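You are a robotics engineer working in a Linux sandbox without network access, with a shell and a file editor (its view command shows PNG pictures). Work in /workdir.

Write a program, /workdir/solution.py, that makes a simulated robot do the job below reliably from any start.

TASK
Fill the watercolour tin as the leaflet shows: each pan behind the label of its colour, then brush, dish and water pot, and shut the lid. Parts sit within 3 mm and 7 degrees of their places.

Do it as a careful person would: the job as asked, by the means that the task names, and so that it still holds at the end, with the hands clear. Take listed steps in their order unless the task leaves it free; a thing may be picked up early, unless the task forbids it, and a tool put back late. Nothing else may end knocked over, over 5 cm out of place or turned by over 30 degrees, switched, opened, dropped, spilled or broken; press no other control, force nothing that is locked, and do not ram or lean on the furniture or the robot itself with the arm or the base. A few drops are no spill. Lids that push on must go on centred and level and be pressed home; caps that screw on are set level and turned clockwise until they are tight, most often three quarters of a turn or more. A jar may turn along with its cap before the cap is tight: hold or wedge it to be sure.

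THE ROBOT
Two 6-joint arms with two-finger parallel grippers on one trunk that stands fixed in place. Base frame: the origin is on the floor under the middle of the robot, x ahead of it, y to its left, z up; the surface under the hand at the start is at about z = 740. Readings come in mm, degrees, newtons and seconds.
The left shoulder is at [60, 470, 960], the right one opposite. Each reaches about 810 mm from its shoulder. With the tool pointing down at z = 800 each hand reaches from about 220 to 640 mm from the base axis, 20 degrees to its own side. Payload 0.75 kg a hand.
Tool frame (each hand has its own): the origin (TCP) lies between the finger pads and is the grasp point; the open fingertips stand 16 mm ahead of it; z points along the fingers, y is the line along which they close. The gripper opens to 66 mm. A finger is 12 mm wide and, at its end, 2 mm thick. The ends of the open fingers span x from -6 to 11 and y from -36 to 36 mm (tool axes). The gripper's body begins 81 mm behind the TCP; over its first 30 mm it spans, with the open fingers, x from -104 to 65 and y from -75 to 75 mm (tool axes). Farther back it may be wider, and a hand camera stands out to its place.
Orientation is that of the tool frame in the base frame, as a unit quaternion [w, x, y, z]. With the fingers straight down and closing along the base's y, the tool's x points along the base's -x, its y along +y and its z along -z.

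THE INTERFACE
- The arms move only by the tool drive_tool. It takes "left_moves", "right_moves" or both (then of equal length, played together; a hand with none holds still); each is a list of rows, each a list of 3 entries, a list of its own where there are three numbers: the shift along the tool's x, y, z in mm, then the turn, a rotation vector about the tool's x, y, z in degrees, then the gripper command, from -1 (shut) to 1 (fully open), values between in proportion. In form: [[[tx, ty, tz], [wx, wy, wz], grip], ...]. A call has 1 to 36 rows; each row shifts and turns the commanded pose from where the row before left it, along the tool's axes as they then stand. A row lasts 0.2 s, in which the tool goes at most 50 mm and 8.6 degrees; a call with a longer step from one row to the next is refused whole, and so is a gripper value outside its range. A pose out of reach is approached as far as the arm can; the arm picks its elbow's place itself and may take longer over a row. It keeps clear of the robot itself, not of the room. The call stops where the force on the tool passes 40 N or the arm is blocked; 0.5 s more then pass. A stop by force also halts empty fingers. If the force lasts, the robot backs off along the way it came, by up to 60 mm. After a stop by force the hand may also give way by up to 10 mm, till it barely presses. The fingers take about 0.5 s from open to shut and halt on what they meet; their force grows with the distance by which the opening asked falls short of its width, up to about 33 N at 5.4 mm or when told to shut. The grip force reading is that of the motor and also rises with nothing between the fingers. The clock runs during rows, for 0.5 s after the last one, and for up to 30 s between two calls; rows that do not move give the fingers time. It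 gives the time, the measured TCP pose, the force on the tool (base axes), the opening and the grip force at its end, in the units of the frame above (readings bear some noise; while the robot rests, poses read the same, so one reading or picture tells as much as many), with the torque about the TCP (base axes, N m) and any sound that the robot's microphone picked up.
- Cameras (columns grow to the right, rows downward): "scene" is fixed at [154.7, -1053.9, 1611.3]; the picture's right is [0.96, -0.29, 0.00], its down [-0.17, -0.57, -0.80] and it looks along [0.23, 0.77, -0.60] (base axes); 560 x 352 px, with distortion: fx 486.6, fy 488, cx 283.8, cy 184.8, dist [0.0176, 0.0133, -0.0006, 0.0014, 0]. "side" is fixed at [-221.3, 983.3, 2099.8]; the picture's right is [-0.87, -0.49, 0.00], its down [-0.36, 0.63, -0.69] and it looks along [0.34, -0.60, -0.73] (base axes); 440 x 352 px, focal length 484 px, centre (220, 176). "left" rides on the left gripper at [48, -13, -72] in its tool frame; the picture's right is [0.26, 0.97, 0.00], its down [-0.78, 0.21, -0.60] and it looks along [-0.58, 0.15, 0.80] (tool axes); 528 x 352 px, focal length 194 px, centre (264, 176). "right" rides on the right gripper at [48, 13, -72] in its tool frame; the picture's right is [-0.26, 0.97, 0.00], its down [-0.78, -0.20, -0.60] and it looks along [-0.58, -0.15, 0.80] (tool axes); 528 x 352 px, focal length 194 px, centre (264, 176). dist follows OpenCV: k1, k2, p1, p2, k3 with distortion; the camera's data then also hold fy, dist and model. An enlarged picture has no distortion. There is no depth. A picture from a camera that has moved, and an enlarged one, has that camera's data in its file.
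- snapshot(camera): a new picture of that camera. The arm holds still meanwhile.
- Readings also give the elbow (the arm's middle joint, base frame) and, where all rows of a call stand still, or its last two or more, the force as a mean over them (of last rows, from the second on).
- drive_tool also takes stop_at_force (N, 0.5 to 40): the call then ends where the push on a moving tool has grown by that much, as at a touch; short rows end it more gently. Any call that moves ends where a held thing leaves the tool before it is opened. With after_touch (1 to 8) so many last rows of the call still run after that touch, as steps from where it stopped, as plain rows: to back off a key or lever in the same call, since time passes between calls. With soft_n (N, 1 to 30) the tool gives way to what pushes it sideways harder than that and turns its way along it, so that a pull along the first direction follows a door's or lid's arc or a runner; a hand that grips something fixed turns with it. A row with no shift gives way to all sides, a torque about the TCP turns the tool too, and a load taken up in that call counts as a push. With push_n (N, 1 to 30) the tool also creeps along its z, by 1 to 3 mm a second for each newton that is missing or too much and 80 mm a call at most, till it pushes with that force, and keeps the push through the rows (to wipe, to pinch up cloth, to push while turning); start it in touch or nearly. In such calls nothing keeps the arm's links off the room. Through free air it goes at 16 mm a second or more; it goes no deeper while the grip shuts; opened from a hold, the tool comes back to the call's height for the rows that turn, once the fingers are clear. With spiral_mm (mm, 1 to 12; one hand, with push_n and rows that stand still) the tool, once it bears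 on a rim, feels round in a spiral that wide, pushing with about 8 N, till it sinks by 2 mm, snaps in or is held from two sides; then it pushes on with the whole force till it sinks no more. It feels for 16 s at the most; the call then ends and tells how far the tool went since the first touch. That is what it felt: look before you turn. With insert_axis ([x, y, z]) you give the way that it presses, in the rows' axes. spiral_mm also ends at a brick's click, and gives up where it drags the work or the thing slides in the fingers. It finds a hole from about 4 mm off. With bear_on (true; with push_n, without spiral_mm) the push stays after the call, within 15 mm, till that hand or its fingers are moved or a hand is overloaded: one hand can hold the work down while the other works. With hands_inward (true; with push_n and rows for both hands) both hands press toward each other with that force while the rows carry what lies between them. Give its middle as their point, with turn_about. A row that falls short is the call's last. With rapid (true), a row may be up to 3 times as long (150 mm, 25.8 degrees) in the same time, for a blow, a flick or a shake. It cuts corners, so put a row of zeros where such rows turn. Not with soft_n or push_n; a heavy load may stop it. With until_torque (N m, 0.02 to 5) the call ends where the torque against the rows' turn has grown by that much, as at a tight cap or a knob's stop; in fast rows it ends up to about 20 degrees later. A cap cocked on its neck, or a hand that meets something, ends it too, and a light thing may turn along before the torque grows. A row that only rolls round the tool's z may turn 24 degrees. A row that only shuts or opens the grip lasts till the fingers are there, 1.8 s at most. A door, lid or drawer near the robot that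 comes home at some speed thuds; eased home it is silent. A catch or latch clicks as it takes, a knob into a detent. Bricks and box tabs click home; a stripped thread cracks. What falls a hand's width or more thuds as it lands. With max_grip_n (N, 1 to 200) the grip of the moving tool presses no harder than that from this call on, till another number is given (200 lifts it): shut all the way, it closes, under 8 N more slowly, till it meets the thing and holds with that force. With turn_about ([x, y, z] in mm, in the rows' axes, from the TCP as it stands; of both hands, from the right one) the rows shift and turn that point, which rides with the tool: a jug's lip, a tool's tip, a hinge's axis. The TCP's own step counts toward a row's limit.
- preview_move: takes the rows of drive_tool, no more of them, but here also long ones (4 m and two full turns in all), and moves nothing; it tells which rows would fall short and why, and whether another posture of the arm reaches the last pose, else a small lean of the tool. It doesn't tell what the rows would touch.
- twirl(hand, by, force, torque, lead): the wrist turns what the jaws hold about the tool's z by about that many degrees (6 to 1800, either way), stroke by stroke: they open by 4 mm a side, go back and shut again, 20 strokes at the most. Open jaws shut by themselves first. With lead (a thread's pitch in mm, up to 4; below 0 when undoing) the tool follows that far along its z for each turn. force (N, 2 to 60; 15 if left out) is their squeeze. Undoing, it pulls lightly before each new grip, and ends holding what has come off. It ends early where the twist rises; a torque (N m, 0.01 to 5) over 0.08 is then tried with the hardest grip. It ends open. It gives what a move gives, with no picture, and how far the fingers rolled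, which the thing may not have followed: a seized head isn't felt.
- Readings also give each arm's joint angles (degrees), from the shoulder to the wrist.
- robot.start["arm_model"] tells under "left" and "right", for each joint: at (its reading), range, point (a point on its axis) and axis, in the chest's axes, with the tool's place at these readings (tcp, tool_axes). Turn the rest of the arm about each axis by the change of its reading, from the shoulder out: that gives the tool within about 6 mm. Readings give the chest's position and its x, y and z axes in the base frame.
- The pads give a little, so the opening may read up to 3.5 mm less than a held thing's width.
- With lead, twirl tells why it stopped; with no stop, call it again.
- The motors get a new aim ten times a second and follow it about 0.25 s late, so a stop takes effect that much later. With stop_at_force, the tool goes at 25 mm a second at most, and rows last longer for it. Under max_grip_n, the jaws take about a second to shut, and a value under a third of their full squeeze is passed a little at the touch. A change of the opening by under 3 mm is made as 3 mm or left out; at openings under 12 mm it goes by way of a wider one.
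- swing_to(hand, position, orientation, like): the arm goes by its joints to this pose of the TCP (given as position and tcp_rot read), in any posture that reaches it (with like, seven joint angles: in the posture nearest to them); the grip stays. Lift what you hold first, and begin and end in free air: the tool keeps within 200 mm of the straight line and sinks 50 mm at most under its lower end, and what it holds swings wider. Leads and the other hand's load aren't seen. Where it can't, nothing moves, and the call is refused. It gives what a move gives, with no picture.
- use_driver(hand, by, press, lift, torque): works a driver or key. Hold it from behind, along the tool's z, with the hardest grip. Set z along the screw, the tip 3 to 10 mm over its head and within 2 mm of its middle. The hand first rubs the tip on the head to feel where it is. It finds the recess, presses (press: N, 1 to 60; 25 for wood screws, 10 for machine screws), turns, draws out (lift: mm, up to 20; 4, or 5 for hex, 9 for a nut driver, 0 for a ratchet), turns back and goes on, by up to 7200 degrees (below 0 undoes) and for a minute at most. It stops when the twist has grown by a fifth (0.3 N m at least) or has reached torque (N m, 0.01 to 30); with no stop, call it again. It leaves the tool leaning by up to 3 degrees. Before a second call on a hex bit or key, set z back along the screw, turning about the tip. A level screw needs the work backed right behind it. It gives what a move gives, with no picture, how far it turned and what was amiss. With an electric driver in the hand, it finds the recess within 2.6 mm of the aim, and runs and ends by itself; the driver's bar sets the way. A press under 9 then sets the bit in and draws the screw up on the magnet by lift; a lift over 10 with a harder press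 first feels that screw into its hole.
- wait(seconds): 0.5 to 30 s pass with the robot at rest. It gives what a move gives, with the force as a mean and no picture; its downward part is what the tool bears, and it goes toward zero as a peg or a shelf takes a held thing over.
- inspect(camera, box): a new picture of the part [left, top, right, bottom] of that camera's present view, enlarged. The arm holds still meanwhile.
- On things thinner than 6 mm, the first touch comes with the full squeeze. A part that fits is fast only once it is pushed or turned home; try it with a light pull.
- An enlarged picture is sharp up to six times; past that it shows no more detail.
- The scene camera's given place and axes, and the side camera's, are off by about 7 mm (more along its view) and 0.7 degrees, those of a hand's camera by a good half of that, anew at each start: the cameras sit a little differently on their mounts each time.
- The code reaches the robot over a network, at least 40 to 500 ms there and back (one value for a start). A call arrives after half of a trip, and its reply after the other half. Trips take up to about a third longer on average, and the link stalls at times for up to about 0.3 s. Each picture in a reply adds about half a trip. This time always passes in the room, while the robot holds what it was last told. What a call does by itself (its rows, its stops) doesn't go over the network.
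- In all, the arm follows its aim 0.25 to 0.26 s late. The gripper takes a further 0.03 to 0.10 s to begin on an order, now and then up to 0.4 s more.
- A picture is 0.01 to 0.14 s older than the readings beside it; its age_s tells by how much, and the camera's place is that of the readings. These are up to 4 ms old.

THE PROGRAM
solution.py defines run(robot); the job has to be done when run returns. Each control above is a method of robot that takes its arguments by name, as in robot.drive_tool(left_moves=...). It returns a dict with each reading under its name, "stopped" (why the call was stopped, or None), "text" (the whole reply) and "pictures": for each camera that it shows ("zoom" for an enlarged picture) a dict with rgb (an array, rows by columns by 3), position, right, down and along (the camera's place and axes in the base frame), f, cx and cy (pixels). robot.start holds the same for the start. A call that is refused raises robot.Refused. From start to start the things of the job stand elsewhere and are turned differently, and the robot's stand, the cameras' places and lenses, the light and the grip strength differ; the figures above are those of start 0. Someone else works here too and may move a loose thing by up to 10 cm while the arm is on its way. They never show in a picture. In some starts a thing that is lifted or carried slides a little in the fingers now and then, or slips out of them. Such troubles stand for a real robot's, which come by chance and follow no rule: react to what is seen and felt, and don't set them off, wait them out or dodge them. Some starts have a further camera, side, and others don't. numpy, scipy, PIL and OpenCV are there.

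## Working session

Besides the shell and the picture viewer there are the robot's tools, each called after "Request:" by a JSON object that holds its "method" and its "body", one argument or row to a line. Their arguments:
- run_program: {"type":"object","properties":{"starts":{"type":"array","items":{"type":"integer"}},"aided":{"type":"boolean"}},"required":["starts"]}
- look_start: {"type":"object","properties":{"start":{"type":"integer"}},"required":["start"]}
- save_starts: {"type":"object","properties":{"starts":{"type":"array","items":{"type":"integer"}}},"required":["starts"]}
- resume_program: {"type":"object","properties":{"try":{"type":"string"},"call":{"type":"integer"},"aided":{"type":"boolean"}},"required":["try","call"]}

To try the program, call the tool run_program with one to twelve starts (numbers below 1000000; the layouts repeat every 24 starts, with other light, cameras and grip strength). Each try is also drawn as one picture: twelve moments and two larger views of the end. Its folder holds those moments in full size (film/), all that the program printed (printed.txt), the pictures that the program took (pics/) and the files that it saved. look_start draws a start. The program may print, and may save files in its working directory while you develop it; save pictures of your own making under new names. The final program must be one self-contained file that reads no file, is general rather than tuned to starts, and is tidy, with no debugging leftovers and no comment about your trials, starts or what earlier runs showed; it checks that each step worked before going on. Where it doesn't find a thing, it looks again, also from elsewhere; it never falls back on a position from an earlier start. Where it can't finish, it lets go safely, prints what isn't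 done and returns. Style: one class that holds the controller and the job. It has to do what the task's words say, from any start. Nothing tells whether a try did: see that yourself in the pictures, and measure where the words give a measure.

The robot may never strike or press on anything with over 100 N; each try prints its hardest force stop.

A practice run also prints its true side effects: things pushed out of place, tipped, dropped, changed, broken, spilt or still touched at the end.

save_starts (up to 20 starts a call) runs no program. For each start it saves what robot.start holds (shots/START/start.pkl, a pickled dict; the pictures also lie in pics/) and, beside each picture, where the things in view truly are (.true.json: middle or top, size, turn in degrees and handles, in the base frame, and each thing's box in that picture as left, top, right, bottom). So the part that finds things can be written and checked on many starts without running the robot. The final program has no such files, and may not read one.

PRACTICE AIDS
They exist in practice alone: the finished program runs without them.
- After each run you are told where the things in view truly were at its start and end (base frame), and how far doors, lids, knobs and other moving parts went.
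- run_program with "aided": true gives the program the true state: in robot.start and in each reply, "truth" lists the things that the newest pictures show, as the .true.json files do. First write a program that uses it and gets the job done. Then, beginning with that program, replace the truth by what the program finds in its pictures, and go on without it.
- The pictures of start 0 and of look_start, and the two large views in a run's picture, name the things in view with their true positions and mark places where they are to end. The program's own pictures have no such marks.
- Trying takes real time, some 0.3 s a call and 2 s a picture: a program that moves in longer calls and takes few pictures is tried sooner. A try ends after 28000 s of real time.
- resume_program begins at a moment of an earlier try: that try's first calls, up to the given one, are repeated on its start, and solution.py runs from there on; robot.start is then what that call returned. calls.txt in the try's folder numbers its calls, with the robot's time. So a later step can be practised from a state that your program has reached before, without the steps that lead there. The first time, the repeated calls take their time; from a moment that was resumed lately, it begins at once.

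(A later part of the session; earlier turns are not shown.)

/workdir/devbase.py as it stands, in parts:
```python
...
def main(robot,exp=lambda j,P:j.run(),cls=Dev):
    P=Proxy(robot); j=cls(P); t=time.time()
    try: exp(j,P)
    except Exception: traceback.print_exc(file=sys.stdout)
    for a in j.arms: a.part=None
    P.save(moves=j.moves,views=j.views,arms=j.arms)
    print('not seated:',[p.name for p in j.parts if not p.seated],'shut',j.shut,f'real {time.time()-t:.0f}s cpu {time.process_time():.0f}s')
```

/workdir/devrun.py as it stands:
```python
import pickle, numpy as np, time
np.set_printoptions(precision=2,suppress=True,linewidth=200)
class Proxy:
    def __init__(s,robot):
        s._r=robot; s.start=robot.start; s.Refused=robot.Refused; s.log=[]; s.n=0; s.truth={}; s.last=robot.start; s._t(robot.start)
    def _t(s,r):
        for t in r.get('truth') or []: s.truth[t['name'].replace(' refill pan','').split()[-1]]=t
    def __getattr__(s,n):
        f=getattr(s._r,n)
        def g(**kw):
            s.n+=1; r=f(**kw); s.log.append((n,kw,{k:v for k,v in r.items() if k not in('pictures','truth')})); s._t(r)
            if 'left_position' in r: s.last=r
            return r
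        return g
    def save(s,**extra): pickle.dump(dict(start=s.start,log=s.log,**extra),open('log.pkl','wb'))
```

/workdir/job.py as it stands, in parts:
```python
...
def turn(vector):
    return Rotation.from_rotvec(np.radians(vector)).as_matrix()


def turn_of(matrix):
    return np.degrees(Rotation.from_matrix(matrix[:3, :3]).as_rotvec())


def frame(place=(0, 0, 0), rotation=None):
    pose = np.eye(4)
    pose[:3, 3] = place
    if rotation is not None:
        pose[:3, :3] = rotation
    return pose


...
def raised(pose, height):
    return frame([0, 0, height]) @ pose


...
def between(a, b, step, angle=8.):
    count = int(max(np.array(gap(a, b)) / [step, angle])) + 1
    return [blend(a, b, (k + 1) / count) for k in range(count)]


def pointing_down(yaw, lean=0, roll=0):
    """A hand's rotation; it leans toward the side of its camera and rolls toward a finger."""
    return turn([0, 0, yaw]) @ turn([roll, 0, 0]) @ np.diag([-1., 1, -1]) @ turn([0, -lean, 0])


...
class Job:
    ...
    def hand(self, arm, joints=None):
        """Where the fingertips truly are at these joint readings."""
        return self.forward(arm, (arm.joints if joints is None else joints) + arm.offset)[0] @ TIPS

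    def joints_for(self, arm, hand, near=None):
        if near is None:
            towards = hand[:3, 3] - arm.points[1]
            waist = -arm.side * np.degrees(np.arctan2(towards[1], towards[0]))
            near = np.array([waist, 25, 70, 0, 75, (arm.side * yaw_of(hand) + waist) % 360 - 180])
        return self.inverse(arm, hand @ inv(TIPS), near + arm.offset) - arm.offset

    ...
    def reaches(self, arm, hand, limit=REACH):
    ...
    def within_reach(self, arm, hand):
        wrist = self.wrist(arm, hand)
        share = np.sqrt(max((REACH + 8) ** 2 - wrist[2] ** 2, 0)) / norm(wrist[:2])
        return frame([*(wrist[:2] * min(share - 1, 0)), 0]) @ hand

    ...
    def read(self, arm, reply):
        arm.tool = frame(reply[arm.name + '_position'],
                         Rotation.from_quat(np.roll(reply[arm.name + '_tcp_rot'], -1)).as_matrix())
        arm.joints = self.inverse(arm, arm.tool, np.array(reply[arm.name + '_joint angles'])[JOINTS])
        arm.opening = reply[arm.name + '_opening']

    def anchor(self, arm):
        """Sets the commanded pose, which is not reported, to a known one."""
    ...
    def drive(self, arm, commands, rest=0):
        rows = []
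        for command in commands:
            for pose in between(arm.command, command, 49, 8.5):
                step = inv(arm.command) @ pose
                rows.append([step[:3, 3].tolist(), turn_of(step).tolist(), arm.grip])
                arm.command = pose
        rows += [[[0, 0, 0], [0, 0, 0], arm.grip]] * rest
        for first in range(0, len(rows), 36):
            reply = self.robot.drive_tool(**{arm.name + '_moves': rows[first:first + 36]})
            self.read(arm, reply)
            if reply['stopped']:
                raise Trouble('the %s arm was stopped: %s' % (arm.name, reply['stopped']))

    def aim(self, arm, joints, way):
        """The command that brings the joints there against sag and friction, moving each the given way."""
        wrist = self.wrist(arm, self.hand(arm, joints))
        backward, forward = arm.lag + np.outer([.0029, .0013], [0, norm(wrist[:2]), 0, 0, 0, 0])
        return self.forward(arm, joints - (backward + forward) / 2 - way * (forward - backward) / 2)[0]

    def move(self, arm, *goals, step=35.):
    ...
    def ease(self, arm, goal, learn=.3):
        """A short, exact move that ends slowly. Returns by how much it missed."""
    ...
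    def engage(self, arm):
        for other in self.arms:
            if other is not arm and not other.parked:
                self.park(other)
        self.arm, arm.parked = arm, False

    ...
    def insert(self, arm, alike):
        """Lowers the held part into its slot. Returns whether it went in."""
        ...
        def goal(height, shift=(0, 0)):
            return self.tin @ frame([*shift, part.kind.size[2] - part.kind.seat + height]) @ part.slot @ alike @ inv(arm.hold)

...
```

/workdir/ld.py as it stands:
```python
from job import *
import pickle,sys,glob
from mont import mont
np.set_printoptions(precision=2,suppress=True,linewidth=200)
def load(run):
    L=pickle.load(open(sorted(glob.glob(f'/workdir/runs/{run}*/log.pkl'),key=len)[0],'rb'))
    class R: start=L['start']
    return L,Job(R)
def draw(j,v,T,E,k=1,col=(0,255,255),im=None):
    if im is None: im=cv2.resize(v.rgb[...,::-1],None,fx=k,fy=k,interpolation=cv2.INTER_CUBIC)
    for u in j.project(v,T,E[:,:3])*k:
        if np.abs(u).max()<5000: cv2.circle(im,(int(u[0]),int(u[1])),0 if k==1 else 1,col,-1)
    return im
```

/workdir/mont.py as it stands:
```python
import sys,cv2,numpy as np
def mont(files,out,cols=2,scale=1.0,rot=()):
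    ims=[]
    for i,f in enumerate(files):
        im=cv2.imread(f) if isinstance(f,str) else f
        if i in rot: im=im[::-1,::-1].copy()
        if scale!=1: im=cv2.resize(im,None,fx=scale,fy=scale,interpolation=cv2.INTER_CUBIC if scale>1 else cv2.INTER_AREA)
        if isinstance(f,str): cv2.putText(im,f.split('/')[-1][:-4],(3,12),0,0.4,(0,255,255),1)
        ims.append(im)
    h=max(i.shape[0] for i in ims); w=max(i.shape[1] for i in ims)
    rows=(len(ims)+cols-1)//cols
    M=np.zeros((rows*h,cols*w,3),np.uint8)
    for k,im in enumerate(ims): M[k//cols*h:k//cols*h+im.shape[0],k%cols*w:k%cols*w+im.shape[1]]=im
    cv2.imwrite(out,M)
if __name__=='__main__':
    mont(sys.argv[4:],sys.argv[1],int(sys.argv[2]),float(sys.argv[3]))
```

```bash
cd /workdir; python - <<'EOF'
from ld import *
L,j=load('022'); arm=j.arms[1]
log=L['log']; q=None
for i,(n,kw,r) in enumerate(log):
    if n=='drive_tool' and 'right_moves' in kw:
        j.read(arm,r); rows=kw['right_moves']
        if q is not None and (i<12 or i>21): print(i,len(rows),round(rows[0][0][2],2),r['clock'],r['right_position'],arm.joints-q,np.round(r['right_contact_force']))
        q=arm.joints.copy()
print(arm.tool)
EOF
```

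```text
2 4 30.07 4.9 [402.8, -131.6, 916.3] [-0.29  1.47  5.52  0.   -6.99 -0.3 ] [-2. -2. -1.]
3 6 5 7.0 [406.0, -128.0, 895.5] [-0.02  1.57  1.53  0.16 -4.01 11.63] [1. 0. 3.]
4 36 0.0 15.0 [405.7, -129.0, 892.7] [-0.03  0.07  0.45 -0.08 -0.43  0.34] [-0.  0.  2.]
5 36 0.04 23.1 [404.5, -129.1, 889.8] [ 0.13  0.08  0.45 -0.09 -0.45  1.32] [-1. -1.  1.]
6 36 0.06 31.1 [404.5, -129.3, 887.7] [ 0.02  0.18  0.13 -0.09 -0.21  2.13] [-2. -2.  1.]
7 36 0.14 39.1 [404.7, -127.9, 885.4] [ 0.03  0.19  0.15  0.18 -0.62  5.08] [-6. -6.  1.]
8 36 0.16 47.2 [405.5, -127.8, 880.3] [ 0.    0.44  0.29 -0.16 -0.79  6.02] [-1.  0.  2.]
9 36 0.26 55.2 [405.7, -128.7, 868.1] [-0.16  1.    0.78  0.18 -1.51  9.06] [-2. -2.  2.]
10 36 0.44 63.3 [405.7, -127.7, 854.7] [ 0.06  1.09  0.88  0.07 -2.16 15.83] [-2. -2.  2.]
11 36 0.56 71.4 [406.0, -127.2, 832.8] [ 0.04  1.96  1.15 -0.06 -3.22 20.34] [2. 0. 2.]
22 1 1.0 83.1 [405.8, -127.9, 827.2] [-0.04  0.01  0.14  0.   -0.15 -0.04] [-1. -3.  3.]
23 1 1.0 84.1 [406.0, -127.6, 826.1] [ 0.01  0.16 -0.06  0.   -0.1   0.01] [-0. -0.  3.]
24 1 1.0 85.2 [405.9, -127.5, 824.8] [ 0.02  0.12  0.06 -0.   -0.18  0.02] [-1. -1.  2.]
25 1 1.0 86.3 [406.4, -127.0, 824.4] [-0.02  0.03  0.04  0.04 -0.29 -0.04] [0. 1. 3.]
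26 1 1.0 87.4 [406.1, -127.4, 823.4] [ 0.05  0.07  0.09 -0.15 -0.07  0.12] [-1. -1.  3.]
27 1 1.0 88.5 [406.3, -126.9, 822.9] [ 0.03  0.13 -0.14 -0.    0.    0.03] [ 1. -0.  3.]
28 1 1.0 89.6 [406.2, -127.0, 822.7] [-0.   -0.    0.05  0.   -0.05 -0.  ] [-1. -2.  3.]
29 1 1.0 90.6 [406.1, -127.2, 821.9] [-0.01  0.04  0.1   0.   -0.14 -0.01] [-1.  0.  2.]
30 1 1.0 91.7 [406.1, -127.1, 821.1] [ 0.01  0.09  0.01 -0.   -0.1   0.01] [-1. -1.  2.]
31 1 1.0 92.8 [406.2, -127.3, 820.1] [-0.03  0.09  0.06  0.   -0.15 -0.03] [ 0. -0.  3.]
32 1 2.0 93.8 [406.6, -126.5, 817.4] [ 0.03  0.41 -0.16 -0.   -0.24  0.03] [-0.  0.  3.]
33 1 2.0 94.9 [406.1, -126.8, 815.6] [-0.02  0.16  0.1   0.11 -0.13 -0.08] [-0. -0.  3.]
34 1 2.0 95.9 [406.6, -126.3, 814.4] [ 0.04  0.16 -0.03 -0.11 -0.26  0.1 ] [ 0. -0.  3.]
35 1 2.0 97.2 [406.7, -126.3, 812.1] [-0.01  0.24  0.06  0.   -0.3  -0.01] [ 0. -0.  2.]
36 1 2.0 98.3 [406.8, -125.9, 810.5] [ 0.03  0.22 -0.06 -0.   -0.16  0.03] [0. 1. 3.]
37 1 2.0 99.3 [407.1, -125.8, 808.6] [-0.03  0.11  0.22  0.05 -0.56 -0.06] [2. 0. 3.]
38 1 2.0 100.4 [407.2, -125.9, 806.6] [-0.02  0.2   0.06  0.   -0.27 -0.02] [1. 1. 3.]
39 1 2.0 101.5 [406.7, -126.6, 804.1] [-0.    0.25  0.09 -0.04 -0.11  0.02] [0. 1. 2.]
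40 1 2.0 102.5 [406.9, -126.1, 802.3] [ 0.01  0.14  0.14  0.04 -0.51 -0.01] [1. 2. 3.]
41 1 2.0 103.6 [406.7, -126.3, 799.9] [-0.04  0.28  0.01  0.11 -0.16 -0.1 ] [2. 1. 3.]
42 1 4.0 104.7 [406.9, -126.1, 795.6] [ 0.    0.5   0.02  0.   -0.52 -0.  ] [1. 1. 3.]
43 1 4.0 105.7 [406.9, -126.0, 791.4] [ 0.06  0.51 -0.03 -0.16 -0.39  0.15] [1. 2. 3.]
44 1 4.0 106.8 [406.5, -126.5, 787.0] [-0.    0.44  0.16 -0.02 -0.48  0.01] [-1. -2.  2.]
45 1 4.0 107.9 [406.9, -125.9, 783.4] [ 0.01  0.45 -0.04  0.02 -0.52 -0.  ] [-1. -1.  3.]
46 1 4.0 108.9 [407.0, -125.8, 779.8] [ 0.    0.42  0.01  0.   -0.43  0.  ] [0. 0. 3.]
47 1 4.0 109.9 [406.7, -126.1, 774.2] [ 0.01  0.63  0.07 -0.02 -0.58  0.02] [-2. -2.  3.]
48 1 4.0 111.0 [406.9, -126.0, 771.5] [-0.06  0.29  0.06  0.17 -0.44 -0.16] [ 0. -0.  3.]
49 1 4.0 112.1 [407.6, -125.3, 768.7] [ 0.04  0.41 -0.15 -0.12 -0.39  0.11] [2. 2. 3.]
50 1 4.0 113.1 [407.7, -125.3, 768.4] [-0.01  0.05 -0.02  0.   -0.03 -0.1 ] [-2. -2. 14.]
51 1 4.0 114.2 [407.8, -125.2, 768.3] [-0.01 -0.03  0.08  0.03 -0.17 -0.18] [-6. -4. 20.]
52 6 -10 116.3 [400.3, -132.8, 796.6] [ 0.03 -3.37  0.04 -0.12  5.99  0.5 ] [ 2.  1. -4.]
53 4 10 118.0 [406.3, -126.8, 778.0] [-0.04  2.23 -0.07  0.13 -4.24 -0.18] [-3. -3.  2.]
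54 4 0.5 119.7 [406.6, -126.6, 775.4] [-0.02  0.29  0.04  0.02 -0.44  0.04] [-2. -2.  3.]
55 4 0.5 121.3 [407.0, -125.9, 775.3] [ 0.06  0.    0.03 -0.09 -0.27  0.11] [1. 2. 3.]
56 4 0.5 123.0 [407.1, -125.9, 774.1] [-0.01  0.15 -0.01  0.   -0.14 -0.01] [1. 0. 2.]
57 4 0.5 124.7 [406.2, -126.7, 770.1] [ 0.02  0.33  0.28 -0.02 -0.5  -0.04] [-1. -1.  3.]
58 4 0.5 126.3 [406.5, -126.6, 769.1] [-0.02  0.16 -0.08  0.   -0.08 -0.02] [-1. -2.  3.]
59 4 0.5 128.0 [406.4, -126.9, 768.3] [-0.02  0.05  0.09  0.   -0.14 -0.02] [-3. -2.  7.]
60 4 0.5 129.6 [406.4, -126.8, 768.2] [ 0.02  0.08 -0.14 -0.02  0.17 -0.22] [-4. -5. 11.]
61 4 0.5 131.3 [406.5, -126.6, 768.2] [-0.01 -0.09  0.18  0.05 -0.32 -0.04] [-7. -6. 14.]
62 6 -10 133.3 [400.0, -133.4, 799.8] [-0.04 -3.5  -0.46  0.02  6.64  0.27] [-1. -1. -5.]
63 4 10 135.1 [407.0, -126.3, 784.9] [ 0.02  1.71  0.11 -0.02 -4.49 -0.13] [2. 2. 2.]
64 4 0.5 136.8 [406.8, -126.2, 781.3] [ 0.03  0.39  0.08 -0.   -0.46  0.03] [-0.  0.  3.]
65 4 0.5 138.4 [406.2, -127.1, 777.5] [-0.06  0.39  0.11  0.09 -0.26 -0.11] [-2. -2.  2.]
66 4 0.5 140.1 [407.1, -126.1, 776.3] [ 0.04  0.22 -0.14 -0.09 -0.32  0.09] [1. 2. 3.]
67 4 0.5 141.7 [406.6, -126.8, 773.8] [-0.01  0.21  0.17 -0.02 -0.26  0.17] [2. 1. 2.]
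68 4 0.5 143.4 [406.5, -126.9, 772.7] [ 0.    0.1   0.05 -0.   -0.16  0.  ] [-1. -1.  2.]
69 4 0.5 145.0 [406.2, -127.7, 769.2] [-0.07  0.47 -0.12  0.07  0.01 -0.27] [-5. -4.  2.]
70 4 0.5 146.8 [406.2, -127.3, 767.6] [ 0.03  0.23 -0.08 -0.   -0.15  0.03] [-4. -5.  4.]
71 4 0.5 148.4 [406.3, -127.1, 767.6] [ 0.01  0.03 -0.07 -0.    0.03  0.01] [-3. -5.  7.]
72 6 -10 150.6 [401.1, -133.7, 802.2] [-0.11 -3.91 -0.35 -0.03  6.45 -0.  ] [-1. -1. -4.]
73 4 10 152.3 [408.0, -126.7, 787.6] [ 0.02  1.64  0.17 -0.02 -4.48  0.1 ] [-0.  0.  2.]
74 4 0.5 153.9 [407.9, -126.4, 786.0] [ 0.07  0.12  0.13 -0.12 -0.38 -0.02] [2. 1. 4.]
75 4 0.5 155.6 [407.1, -127.0, 781.8] [-0.01  0.5  -0.02  0.07 -0.13 -0.05] [-3. -2.  3.]
76 4 0.5 157.2 [406.8, -127.1, 780.3] [ 0.02  0.12  0.11 -0.   -0.23  0.02] [-2. -1.  2.]
77 4 0.5 158.9 [407.6, -126.4, 779.1] [-0.02  0.18 -0.07  0.05 -0.34 -0.05] [1. 1. 3.]
78 4 0.5 160.6 [407.3, -126.6, 776.4] [ 0.01  0.25  0.14 -0.   -0.39  0.01] [0. 1. 4.]
79 4 0.5 162.2 [407.1, -126.9, 775.3] [-0.    0.13 -0.   -0.02 -0.02  0.01] [ 0. -1.  3.]
80 4 0.5 163.9 [406.7, -127.1, 772.6] [-0.02  0.31  0.01  0.12 -0.19 -0.09] [-3. -2.  3.]
81 4 0.5 165.7 [406.8, -126.9, 770.6] [ 0.05  0.25 -0.03 -0.14 -0.24  0.14] [-1. -1.  3.]
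[[  -0.32    0.95    0.01  406.8 ]
 [   0.95    0.32    0.01 -126.9 ]
 [   0.01    0.02   -1.    770.6 ]
 [   0.      0.      0.      1.  ]]
```

```bash
cd /workdir; cp job.py dev/job_v1.py; python - <<'EOF'
s=open('job.py').read()
s=s.replace("""                step = inv(arm.command) @ pose
                rows.append([step[:3, 3].tolist(), turn_of(step).tolist(), arm.grip])
                arm.command = pose
""","""                step = inv(arm.command) @ pose
                rows.append([step[:3, 3].round(1).tolist(), turn_of(step).round(2).tolist(), arm.grip])
                arm.command = arm.command @ frame(rows[-1][0], turn(rows[-1][1]))
""")
open('job.py','w').write(s)
EOF
cat > solution.py <<'EOF'
import sys; sys.path.insert(0,'/workdir')
from devbase import *
def step(j,arm,goal,mode,learn=.5):
    joints=j.joints_for(arm,goal,arm.joints)
    if mode:
        # nominal descent, lateral error mainly by the wrist
        h=j.hand(arm); down=raised(h,goal[2,3]-h[2,3]); q0=j.joints_for(arm,down,arm.joints)
        J=np.array([np.r_[(j.hand(arm,q0+d*.1)-down)[:3,3],turn_of(j.hand(arm,q0+d*.1)@inv(down))]*10 for d in np.eye(6)]).T
        e=np.r_[(goal-down)[:3,3],turn_of(goal@inv(down))]; W=np.array([1,1,.3,.25,.25,.5]); c=np.array([1.5,1.5,1.5,.2,.2,.1])*mode
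        joints=q0+np.linalg.lstsq(np.vstack([J*W[:,None],np.diag(c)]),np.r_[e*W,np.zeros(6)],rcond=None)[0]
    way=np.clip((joints-arm.joints)/.04,-1,1)
    j.drive(arm,between(arm.command,j.aim(arm,joints,way),6))
    m=np.flatnonzero(np.abs(way)==1)
    arm.lag[(way[m]>0).astype(int),m]+=learn*(arm.joints-joints)[m].clip(-.6,.6)
def exp(j,P):
    arm=j.arms[1]
    for a in j.arms: j.anchor(a)
    j.engage(arm); rng=np.random.default_rng(1); R={}
    for k in range(8):
        G=frame([rng.uniform(380,470),rng.uniform(-160,-20),830],pointing_down(rng.choice([0,90,90]),rng.uniform(0,20)))
        if not j.reaches(arm,G): G=j.within_reach(arm,G)
        for mode,learn in ((0,.5),(1,.5),(1,.25),(-1,0)):
            j.move(arm,frame([*rng.normal(size=2)*15,30])@G,raised(G,22)); Job.ease(j,arm,raised(G,11)); E=[]
            if mode<0:
                E=[Job.ease(j,arm,raised(G,2))]
            else:
                for n in range(8):
                    h=(j.hand(arm)-G)[2,3]
                    if h<0: break
                    step(j,arm,raised(G,h-2.5),mode,learn); E.append((j.hand(arm)-G)[:3,3])
            R.setdefault((mode,learn),[]).append(np.array(E))
    for k,v in R.items():
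        print(k,'first',np.sqrt(np.mean([e[0,:2]**2 for e in v])*2).round(2),'last2',np.sqrt(np.mean([e[-2:,:2]**2 for e in v])*2).round(2),'n',[len(e) for e in v],np.array([norm(e[-1,:2]) for e in v]),'dz',np.concatenate([np.diff(e[:,2]) for e in v]).std().round(2))
    print(arm.lag)
def run(robot): main(robot,exp)
EOF
```

```text
(no output)
```

Request:
{"method": "run_program", "body": {
  "starts": [9,3],
  "aided": true
}}

```text
start 9: the program ran to its end; ended at 93 s after 54 calls; force stops 0; side effects: none; picture: runs/023_start9/film.png
truly, at the start (base frame, mm): watercolour tin middle [416.0, -57.0, 747.0], turned -94.0 degrees; teal refill pan middle [371.0, 243.0, 756.0], turned -80.0 degrees; red refill pan middle [387.0, 160.0, 756.0], turned -80.0 degrees; white refill pan middle [432.0, 254.0, 756.0], turned -80.0 degrees; yellow refill pan middle [443.0, 187.0, 756.0], turned 122.0 degrees; brown refill pan middle [493.0, 265.0, 756.0], turned -80.0 degrees; pink refill pan middle [509.0, 183.0, 756.0], turned -80.0 degrees; blue refill pan middle [554.0, 276.0, 756.0], turned -80.0 degrees; orange refill pan middle [569.0, 194.0, 756.0], turned -80.0 degrees; green refill pan middle [379.0, -289.0, 756.0], turned -86.0 degrees; purple refill pan middle [385.0, -373.0, 756.0], turned -86.0 degrees; travel brush middle [567.0, -313.0, 760.0], turned 5.0 degrees; small blue dish middle [461.0, -263.0, 756.0], turned -57.0 degrees; little water pot middle [485.0, -367.0, 758.0], turned 144.0 degrees; pan board middle [470.0, 218.0, 744.0], turned -80.0 degrees; watercolour tin lid middle [561.0, -66.0, 802.0], turned to 135.0 degrees (shut 0.0, open 135.0)
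truly, at the end (base frame, mm): watercolour tin middle [416.0, -57.0, 747.0], turned -94.0 degrees; teal refill pan middle [371.0, 243.0, 756.0], turned -80.0 degrees; red refill pan middle [387.0, 160.0, 756.0], turned -80.0 degrees; white refill pan middle [432.0, 254.0, 756.0], turned -80.0 degrees; yellow refill pan middle [443.0, 187.0, 756.0], turned 122.0 degrees; brown refill pan middle [493.0, 265.0, 756.0], turned -80.0 degrees; pink refill pan middle [509.0, 183.0, 756.0], turned -80.0 degrees; blue refill pan middle [554.0, 276.0, 756.0], turned -80.0 degrees; orange refill pan middle [569.0, 194.0, 756.0], turned -80.0 degrees; green refill pan middle [379.0, -289.0, 756.0], turned -86.0 degrees; purple refill pan middle [385.0, -373.0, 756.0], turned -86.0 degrees; travel brush middle [567.0, -313.0, 760.0], turned 5.0 degrees; small blue dish middle [461.0, -263.0, 756.0], turned -57.0 degrees; little water pot middle [485.0, -367.0, 758.0], turned 144.0 degrees; watercolour tin lid middle [561.0, -66.0, 802.0], turned to 135.0 degrees (shut 0.0, open 135.0); folded yellow t-shirt middle [431.0, 511.0, 792.0], turned -90.0 degrees
truly, parts that move: watercolour tin lid turns from 0 (shut) to 135 (open) degrees: 135 at the start, 135 to 135 on the way, 135 at the end
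Traceback (most recent call last):
  File "/workdir/devbase.py", line 43, in main
    try: exp(j,P)
         ~~~^^^^^
  File "solution.py", line 23, in exp
    j.move(arm,frame([*rng.normal(size=2)*15,30])@G,raised(G,22)); Job.ease(j,arm,raised(G,11)); E=[]
    ~~~~~~^^^^^^^^^^^^^^^^^^^^^^^^^^^^^^^^^^^^^^^^^^^^^^^^^^^^^^^
  File "/workdir/job.py", line 328, in move
    wanted = self.joints_for(arm, pose, joints)
  File "/workdir/job.py", line 264, in joints_for
    return self.inverse(arm, hand @ inv(TIPS), near + arm.offset) - arm.offset
           ~~~~~~~~~~~~^^^^^^^^^^^^^^^^^^^^^^^^^^^^^^^^^^^^^^^^^^
  File "/workdir/job.py", line 253, in inverse
    raise Trouble('a pose is out of reach')
job.Trouble: a pose is out of reach
not seated: ['blue', 'teal', 'green', 'brown', 'white', 'yellow', 'orange', 'red', 'pink', 'purple', 'brush', 'dish', 'pot'] shut False real 31s cpu 1s

start 3: the program ran to its end; ended at 89 s after 58 calls; force stops 0; side effects: none; picture: runs/023_start3/film.png
truly, at the start (base frame, mm): watercolour tin middle [425.0, -3.0, 747.0], turned -100.0 degrees; teal refill pan middle [393.0, 298.0, 756.0], turned -87.0 degrees; red refill pan middle [398.0, 214.0, 756.0], turned -87.0 degrees; white refill pan middle [446.0, 299.0, 756.0], turned 98.0 degrees; yellow refill pan middle [460.0, 218.0, 756.0], turned -87.0 degrees; brown refill pan middle [517.0, 305.0, 756.0], turned -87.0 degrees; pink refill pan middle [522.0, 221.0, 756.0], turned -87.0 degrees; blue refill pan middle [579.0, 309.0, 756.0], turned -87.0 degrees; orange refill pan middle [580.0, 242.0, 756.0], turned 10.0 degrees; green refill pan middle [373.0, -216.0, 756.0], turned -93.0 degrees; purple refill pan middle [369.0, -300.0, 756.0], turned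 -93.0 degrees; travel brush middle [557.0, -262.0, 760.0], turned -2.0 degrees; small blue dish middle [471.0, -208.0, 756.0], turned 155.0 degrees; little water pot middle [457.0, -304.0, 758.0], turned -93.0 degrees; pan board middle [488.0, 261.0, 744.0], turned -87.0 degrees; watercolour tin lid middle [569.0, -30.0, 802.0], turned to 135.0 degrees (shut 0.0, open 135.0)
truly, at the end (base frame, mm): watercolour tin middle [425.0, -3.0, 747.0], turned -100.0 degrees; teal refill pan middle [393.0, 298.0, 756.0], turned -87.0 degrees; red refill pan middle [398.0, 214.0, 756.0], turned -87.0 degrees; white refill pan middle [446.0, 299.0, 756.0], turned 98.0 degrees; yellow refill pan middle [460.0, 218.0, 756.0], turned -87.0 degrees; brown refill pan middle [517.0, 305.0, 756.0], turned -87.0 degrees; pink refill pan middle [522.0, 221.0, 756.0], turned -87.0 degrees; blue refill pan middle [579.0, 309.0, 756.0], turned -87.0 degrees; orange refill pan middle [580.0, 242.0, 756.0], turned 10.0 degrees; green refill pan middle [373.0, -216.0, 756.0], turned -93.0 degrees; purple refill pan middle [369.0, -300.0, 756.0], turned -93.0 degrees; travel brush middle [557.0, -262.0, 760.0], turned -2.0 degrees; small blue dish middle [471.0, -208.0, 756.0], turned 155.0 degrees; little water pot middle [457.0, -304.0, 758.0], turned -93.0 degrees; watercolour tin lid middle [569.0, -30.0, 802.0], turned to 135.0 degrees (shut 0.0, open 135.0); folded yellow t-shirt middle [431.0, 561.0, 792.0], turned -90.0 degrees
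truly, parts that move: watercolour tin lid turns from 0 (shut) to 135 (open) degrees: 135 at the start, 135 to 135 on the way, 135 at the end
Traceback (most recent call last):
  File "/workdir/devbase.py", line 43, in main
    try: exp(j,P)
         ~~~^^^^^
  File "solution.py", line 23, in exp
    j.move(arm,frame([*rng.normal(size=2)*15,30])@G,raised(G,22)); Job.ease(j,arm,raised(G,11)); E=[]
    ~~~~~~^^^^^^^^^^^^^^^^^^^^^^^^^^^^^^^^^^^^^^^^^^^^^^^^^^^^^^^
  File "/workdir/job.py", line 328, in move
    wanted = self.joints_for(arm, pose, joints)
  File "/workdir/job.py", line 264, in joints_for
    return self.inverse(arm, hand @ inv(TIPS), near + arm.offset) - arm.offset
           ~~~~~~~~~~~~^^^^^^^^^^^^^^^^^^^^^^^^^^^^^^^^^^^^^^^^^^
  File "/workdir/job.py", line 253, in inverse
    raise Trouble('a pose is out of reach')
job.Trouble: a pose is out of reach
not seated: ['blue', 'teal', 'green', 'brown', 'white', 'yellow', 'orange', 'red', 'pink', 'purple', 'brush', 'dish', 'pot'] shut False real 32s cpu 1s
```

```bash
cd /workdir; python - <<'EOF'
s=open('solution.py').read()
s=s.replace("""        G=frame([rng.uniform(380,470),rng.uniform(-160,-20),830],pointing_down(rng.choice([0,90,90]),rng.uniform(0,20)))
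        if not j.reaches(arm,G): G=j.within_reach(arm,G)
""","""        while True:
            G=frame([rng.uniform(340,460),rng.uniform(-160,-20),800],pointing_down(rng.choice([0,90,90]),rng.uniform(0,20)))
            if j.reaches(arm,raised(G,30),570): break
""").replace("rng.normal(size=2)*15","rng.normal(size=2)*6")
open('solution.py','w').write(s)
EOF
```

```text
(no output)
```

Request:
{"method": "run_program", "body": {
  "starts": [9],
  "aided": true
}}

```text
start 9: the program ran to its end; ended at 325 s after 193 calls; force stops 0; side effects: none; picture: runs/024_start9/film.png
truly, at the start (base frame, mm): watercolour tin middle [416.0, -57.0, 747.0], turned -94.0 degrees; teal refill pan middle [371.0, 243.0, 756.0], turned -80.0 degrees; red refill pan middle [387.0, 160.0, 756.0], turned -80.0 degrees; white refill pan middle [432.0, 254.0, 756.0], turned -80.0 degrees; yellow refill pan middle [443.0, 187.0, 756.0], turned 122.0 degrees; brown refill pan middle [493.0, 265.0, 756.0], turned -80.0 degrees; pink refill pan middle [509.0, 183.0, 756.0], turned -80.0 degrees; blue refill pan middle [554.0, 276.0, 756.0], turned -80.0 degrees; orange refill pan middle [569.0, 194.0, 756.0], turned -80.0 degrees; green refill pan middle [379.0, -289.0, 756.0], turned -86.0 degrees; purple refill pan middle [385.0, -373.0, 756.0], turned -86.0 degrees; travel brush middle [567.0, -313.0, 760.0], turned 5.0 degrees; small blue dish middle [461.0, -263.0, 756.0], turned -57.0 degrees; little water pot middle [485.0, -367.0, 758.0], turned 144.0 degrees; pan board middle [470.0, 218.0, 744.0], turned -80.0 degrees; watercolour tin lid middle [561.0, -66.0, 802.0], turned to 135.0 degrees (shut 0.0, open 135.0)
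truly, at the end (base frame, mm): watercolour tin middle [468.0, -79.0, 747.0], turned -89.0 degrees; teal refill pan middle [371.0, 243.0, 756.0], turned -80.0 degrees; red refill pan middle [387.0, 160.0, 756.0], turned -80.0 degrees; white refill pan middle [432.0, 254.0, 756.0], turned -80.0 degrees; yellow refill pan middle [443.0, 187.0, 756.0], turned 122.0 degrees; brown refill pan middle [493.0, 265.0, 756.0], turned -80.0 degrees; pink refill pan middle [509.0, 183.0, 756.0], turned -80.0 degrees; blue refill pan middle [554.0, 276.0, 756.0], turned -80.0 degrees; orange refill pan middle [569.0, 194.0, 756.0], turned -80.0 degrees; green refill pan middle [379.0, -289.0, 756.0], turned -86.0 degrees; purple refill pan middle [385.0, -373.0, 756.0], turned -86.0 degrees; travel brush middle [567.0, -313.0, 760.0], turned 5.0 degrees; small blue dish middle [461.0, -263.0, 756.0], turned -57.0 degrees; little water pot middle [485.0, -367.0, 758.0], turned 144.0 degrees; watercolour tin lid middle [614.0, -76.0, 802.0], turned to 135.0 degrees (shut 0.0, open 135.0); brush board middle [475.0, -324.0, 749.0], turned -86.0 degrees
truly, parts that move: watercolour tin lid turns from 0 (shut) to 135 (open) degrees: 135 at the start, 135 to 135 on the way, 135 at the end
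(0, 0.5) first 1.45 last2 0.97 n [5, 5, 6, 5, 3, 6, 4, 5] [0.09 1.18 0.02 0.88 1.69 0.12 1.34 0.83] dz 0.99
(1, 0.5) first 0.97 last2 0.96 n [4, 5, 5, 5, 6, 5, 4, 4] [1.32 0.68 0.78 0.25 0.73 0.54 0.21 0.15] dz 0.96
(1, 0.25) first 1.24 last2 0.83 n [6, 3, 5, 5, 4, 5, 7, 6] [0.61 1.94 1.07 0.43 1.54 0.35 0.26 0.44] dz 1.17
  ret = _var(a, axis=axis, dtype=dtype, out=out, ddof=ddof,
  arrmean = um.true_divide(arrmean, div, out=arrmean,
  ret = ret.dtype.type(ret / rcount)
(-1, 0) first 1.18 last2 1.18 n [1, 1, 1, 1, 1, 1, 1, 1] [0.81 0.52 1.22 0.51 1.2  1.01 2.25 0.98] dz nan
[[ 0.14  1.    0.79  0.25  0.32  0.09]
 [-0.1  -0.3   0.05 -0.22 -0.31 -0.11]]
not seated: ['blue', 'teal', 'green', 'brown', 'white', 'yellow', 'orange', 'red', 'pink', 'purple', 'brush', 'dish', 'pot'] shut False real 107s cpu 1s
```

```bash
cd /workdir; grep -l spiral runs/*/solution.py; for r in 011_start0 012_start0 013_start0 014_start0 015_start9; do echo == $r; wc -l runs/$r/solution.py runs/$r/printed.txt | head -2; done; cat runs/014_start0/solution.py | head -70; head -c 2500 runs/014_start0/printed.txt
```

```text
== 011_start0
  33 runs/011_start0/solution.py
  24 runs/011_start0/printed.txt
== 012_start0
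  10 runs/012_start0/solution.py
  77 runs/012_start0/printed.txt
== 013_start0
  20 runs/013_start0/solution.py
   7 runs/013_start0/printed.txt
== 014_start0
  21 runs/014_start0/solution.py
   4 runs/014_start0/printed.txt
== 015_start9
  11 runs/015_start9/solution.py
  59 runs/015_start9/printed.txt
import sys; sys.path.insert(0,'/workdir')
from devbase import *
def run(robot): main(robot,exp)
def exp(j,P):
    a=j.arms[0]; j.anchor(a); rng=np.random.default_rng(1); D=[]
    sag=np.array([0,1.5,.3,0,0,0]); play=np.array([.1,1.1,.4,.12,.2,.2])
    def swing(T):
        r=P.swing_to(hand='left',position=T[:3,3].tolist(),orientation=np.roll(Rotation.from_matrix(T[:3,:3]).as_quat(),1).tolist(),like=np.insert(a.joints,2,0).tolist()); j.read(a,r); a.command=T
    def prof(T,s,rest):
        A=a.command; w=turn_of(inv(A)@T)
        j.drive(a,[frame(A[:3,3]+x*(T-A)[:3,3],A[:3,:3]@turn(x*w)) for x in s],rest)
    M=dict(swing=swing,tail=lambda T:prof(T,1-(1-np.arange(1,8)/7)**2.5,0),uni=lambda T:prof(T,np.arange(1,9)/8,0),fast=lambda T:prof(T,[.5,1],2))
    for A in (frame([440,50,830],pointing_down(-72,8)),):
      for name,f in M.items():
        j.move(a,raised(A,40)); E=[]
        for i in range(24):
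            G=frame(np.r_[rng.normal(size=2)*1.2,[20,12,4,4][i%4]])@A
            want=j.inverse(a,G@inv(TIPS),a.joints); q0=a.joints; way=np.clip((want-q0)/.03,-1,1)
            aim=want-sag+way*play; f(j.forward(a,aim)[0]); E.append((j.hand(a)-G)[:3,3]); D.append((name,q0,want,aim,a.joints))
        E=np.array(E).reshape(-1,4,3); print(name,'mean',E.mean(0).ravel(),'sd',E.std(0).ravel())
    import pickle; pickle.dump(D,open('D.pkl','wb'))
swing mean [-0.59  0.73 -3.37 -0.56  0.48 -0.17 -0.07  0.28  0.42 -0.78  0.68 -1.41] sd [0.27 0.91 1.74 0.45 1.04 1.4  0.47 0.71 0.47 0.71 0.67 0.79]
tail mean [-1.03  0.52 -2.97 -0.01  0.79 -1.38 -0.35  0.05 -1.42 -0.23  0.66 -1.75] sd [0.55 0.31 1.56 0.88 0.39 0.78 0.43 0.91 0.38 0.69 0.73 1.39]
uni mean [-1.08  1.19 -3.94  0.    0.59 -1.13 -0.58  0.67 -1.89 -0.86  0.99 -2.5 ] sd [0.4  0.48 1.3  1.05 1.33 2.29 0.89 0.87 1.58 0.67 0.92 1.35]
fast mean [ 0.49 -0.33 -1.71 -0.08 -0.7  -0.93 -0.21 -0.51 -0.73 -0.28 -0.36 -1.54] sd [1.14 1.18 2.06 0.62 0.65 1.23 0.95 0.77 0.81 0.74 0.9  1.25]
```

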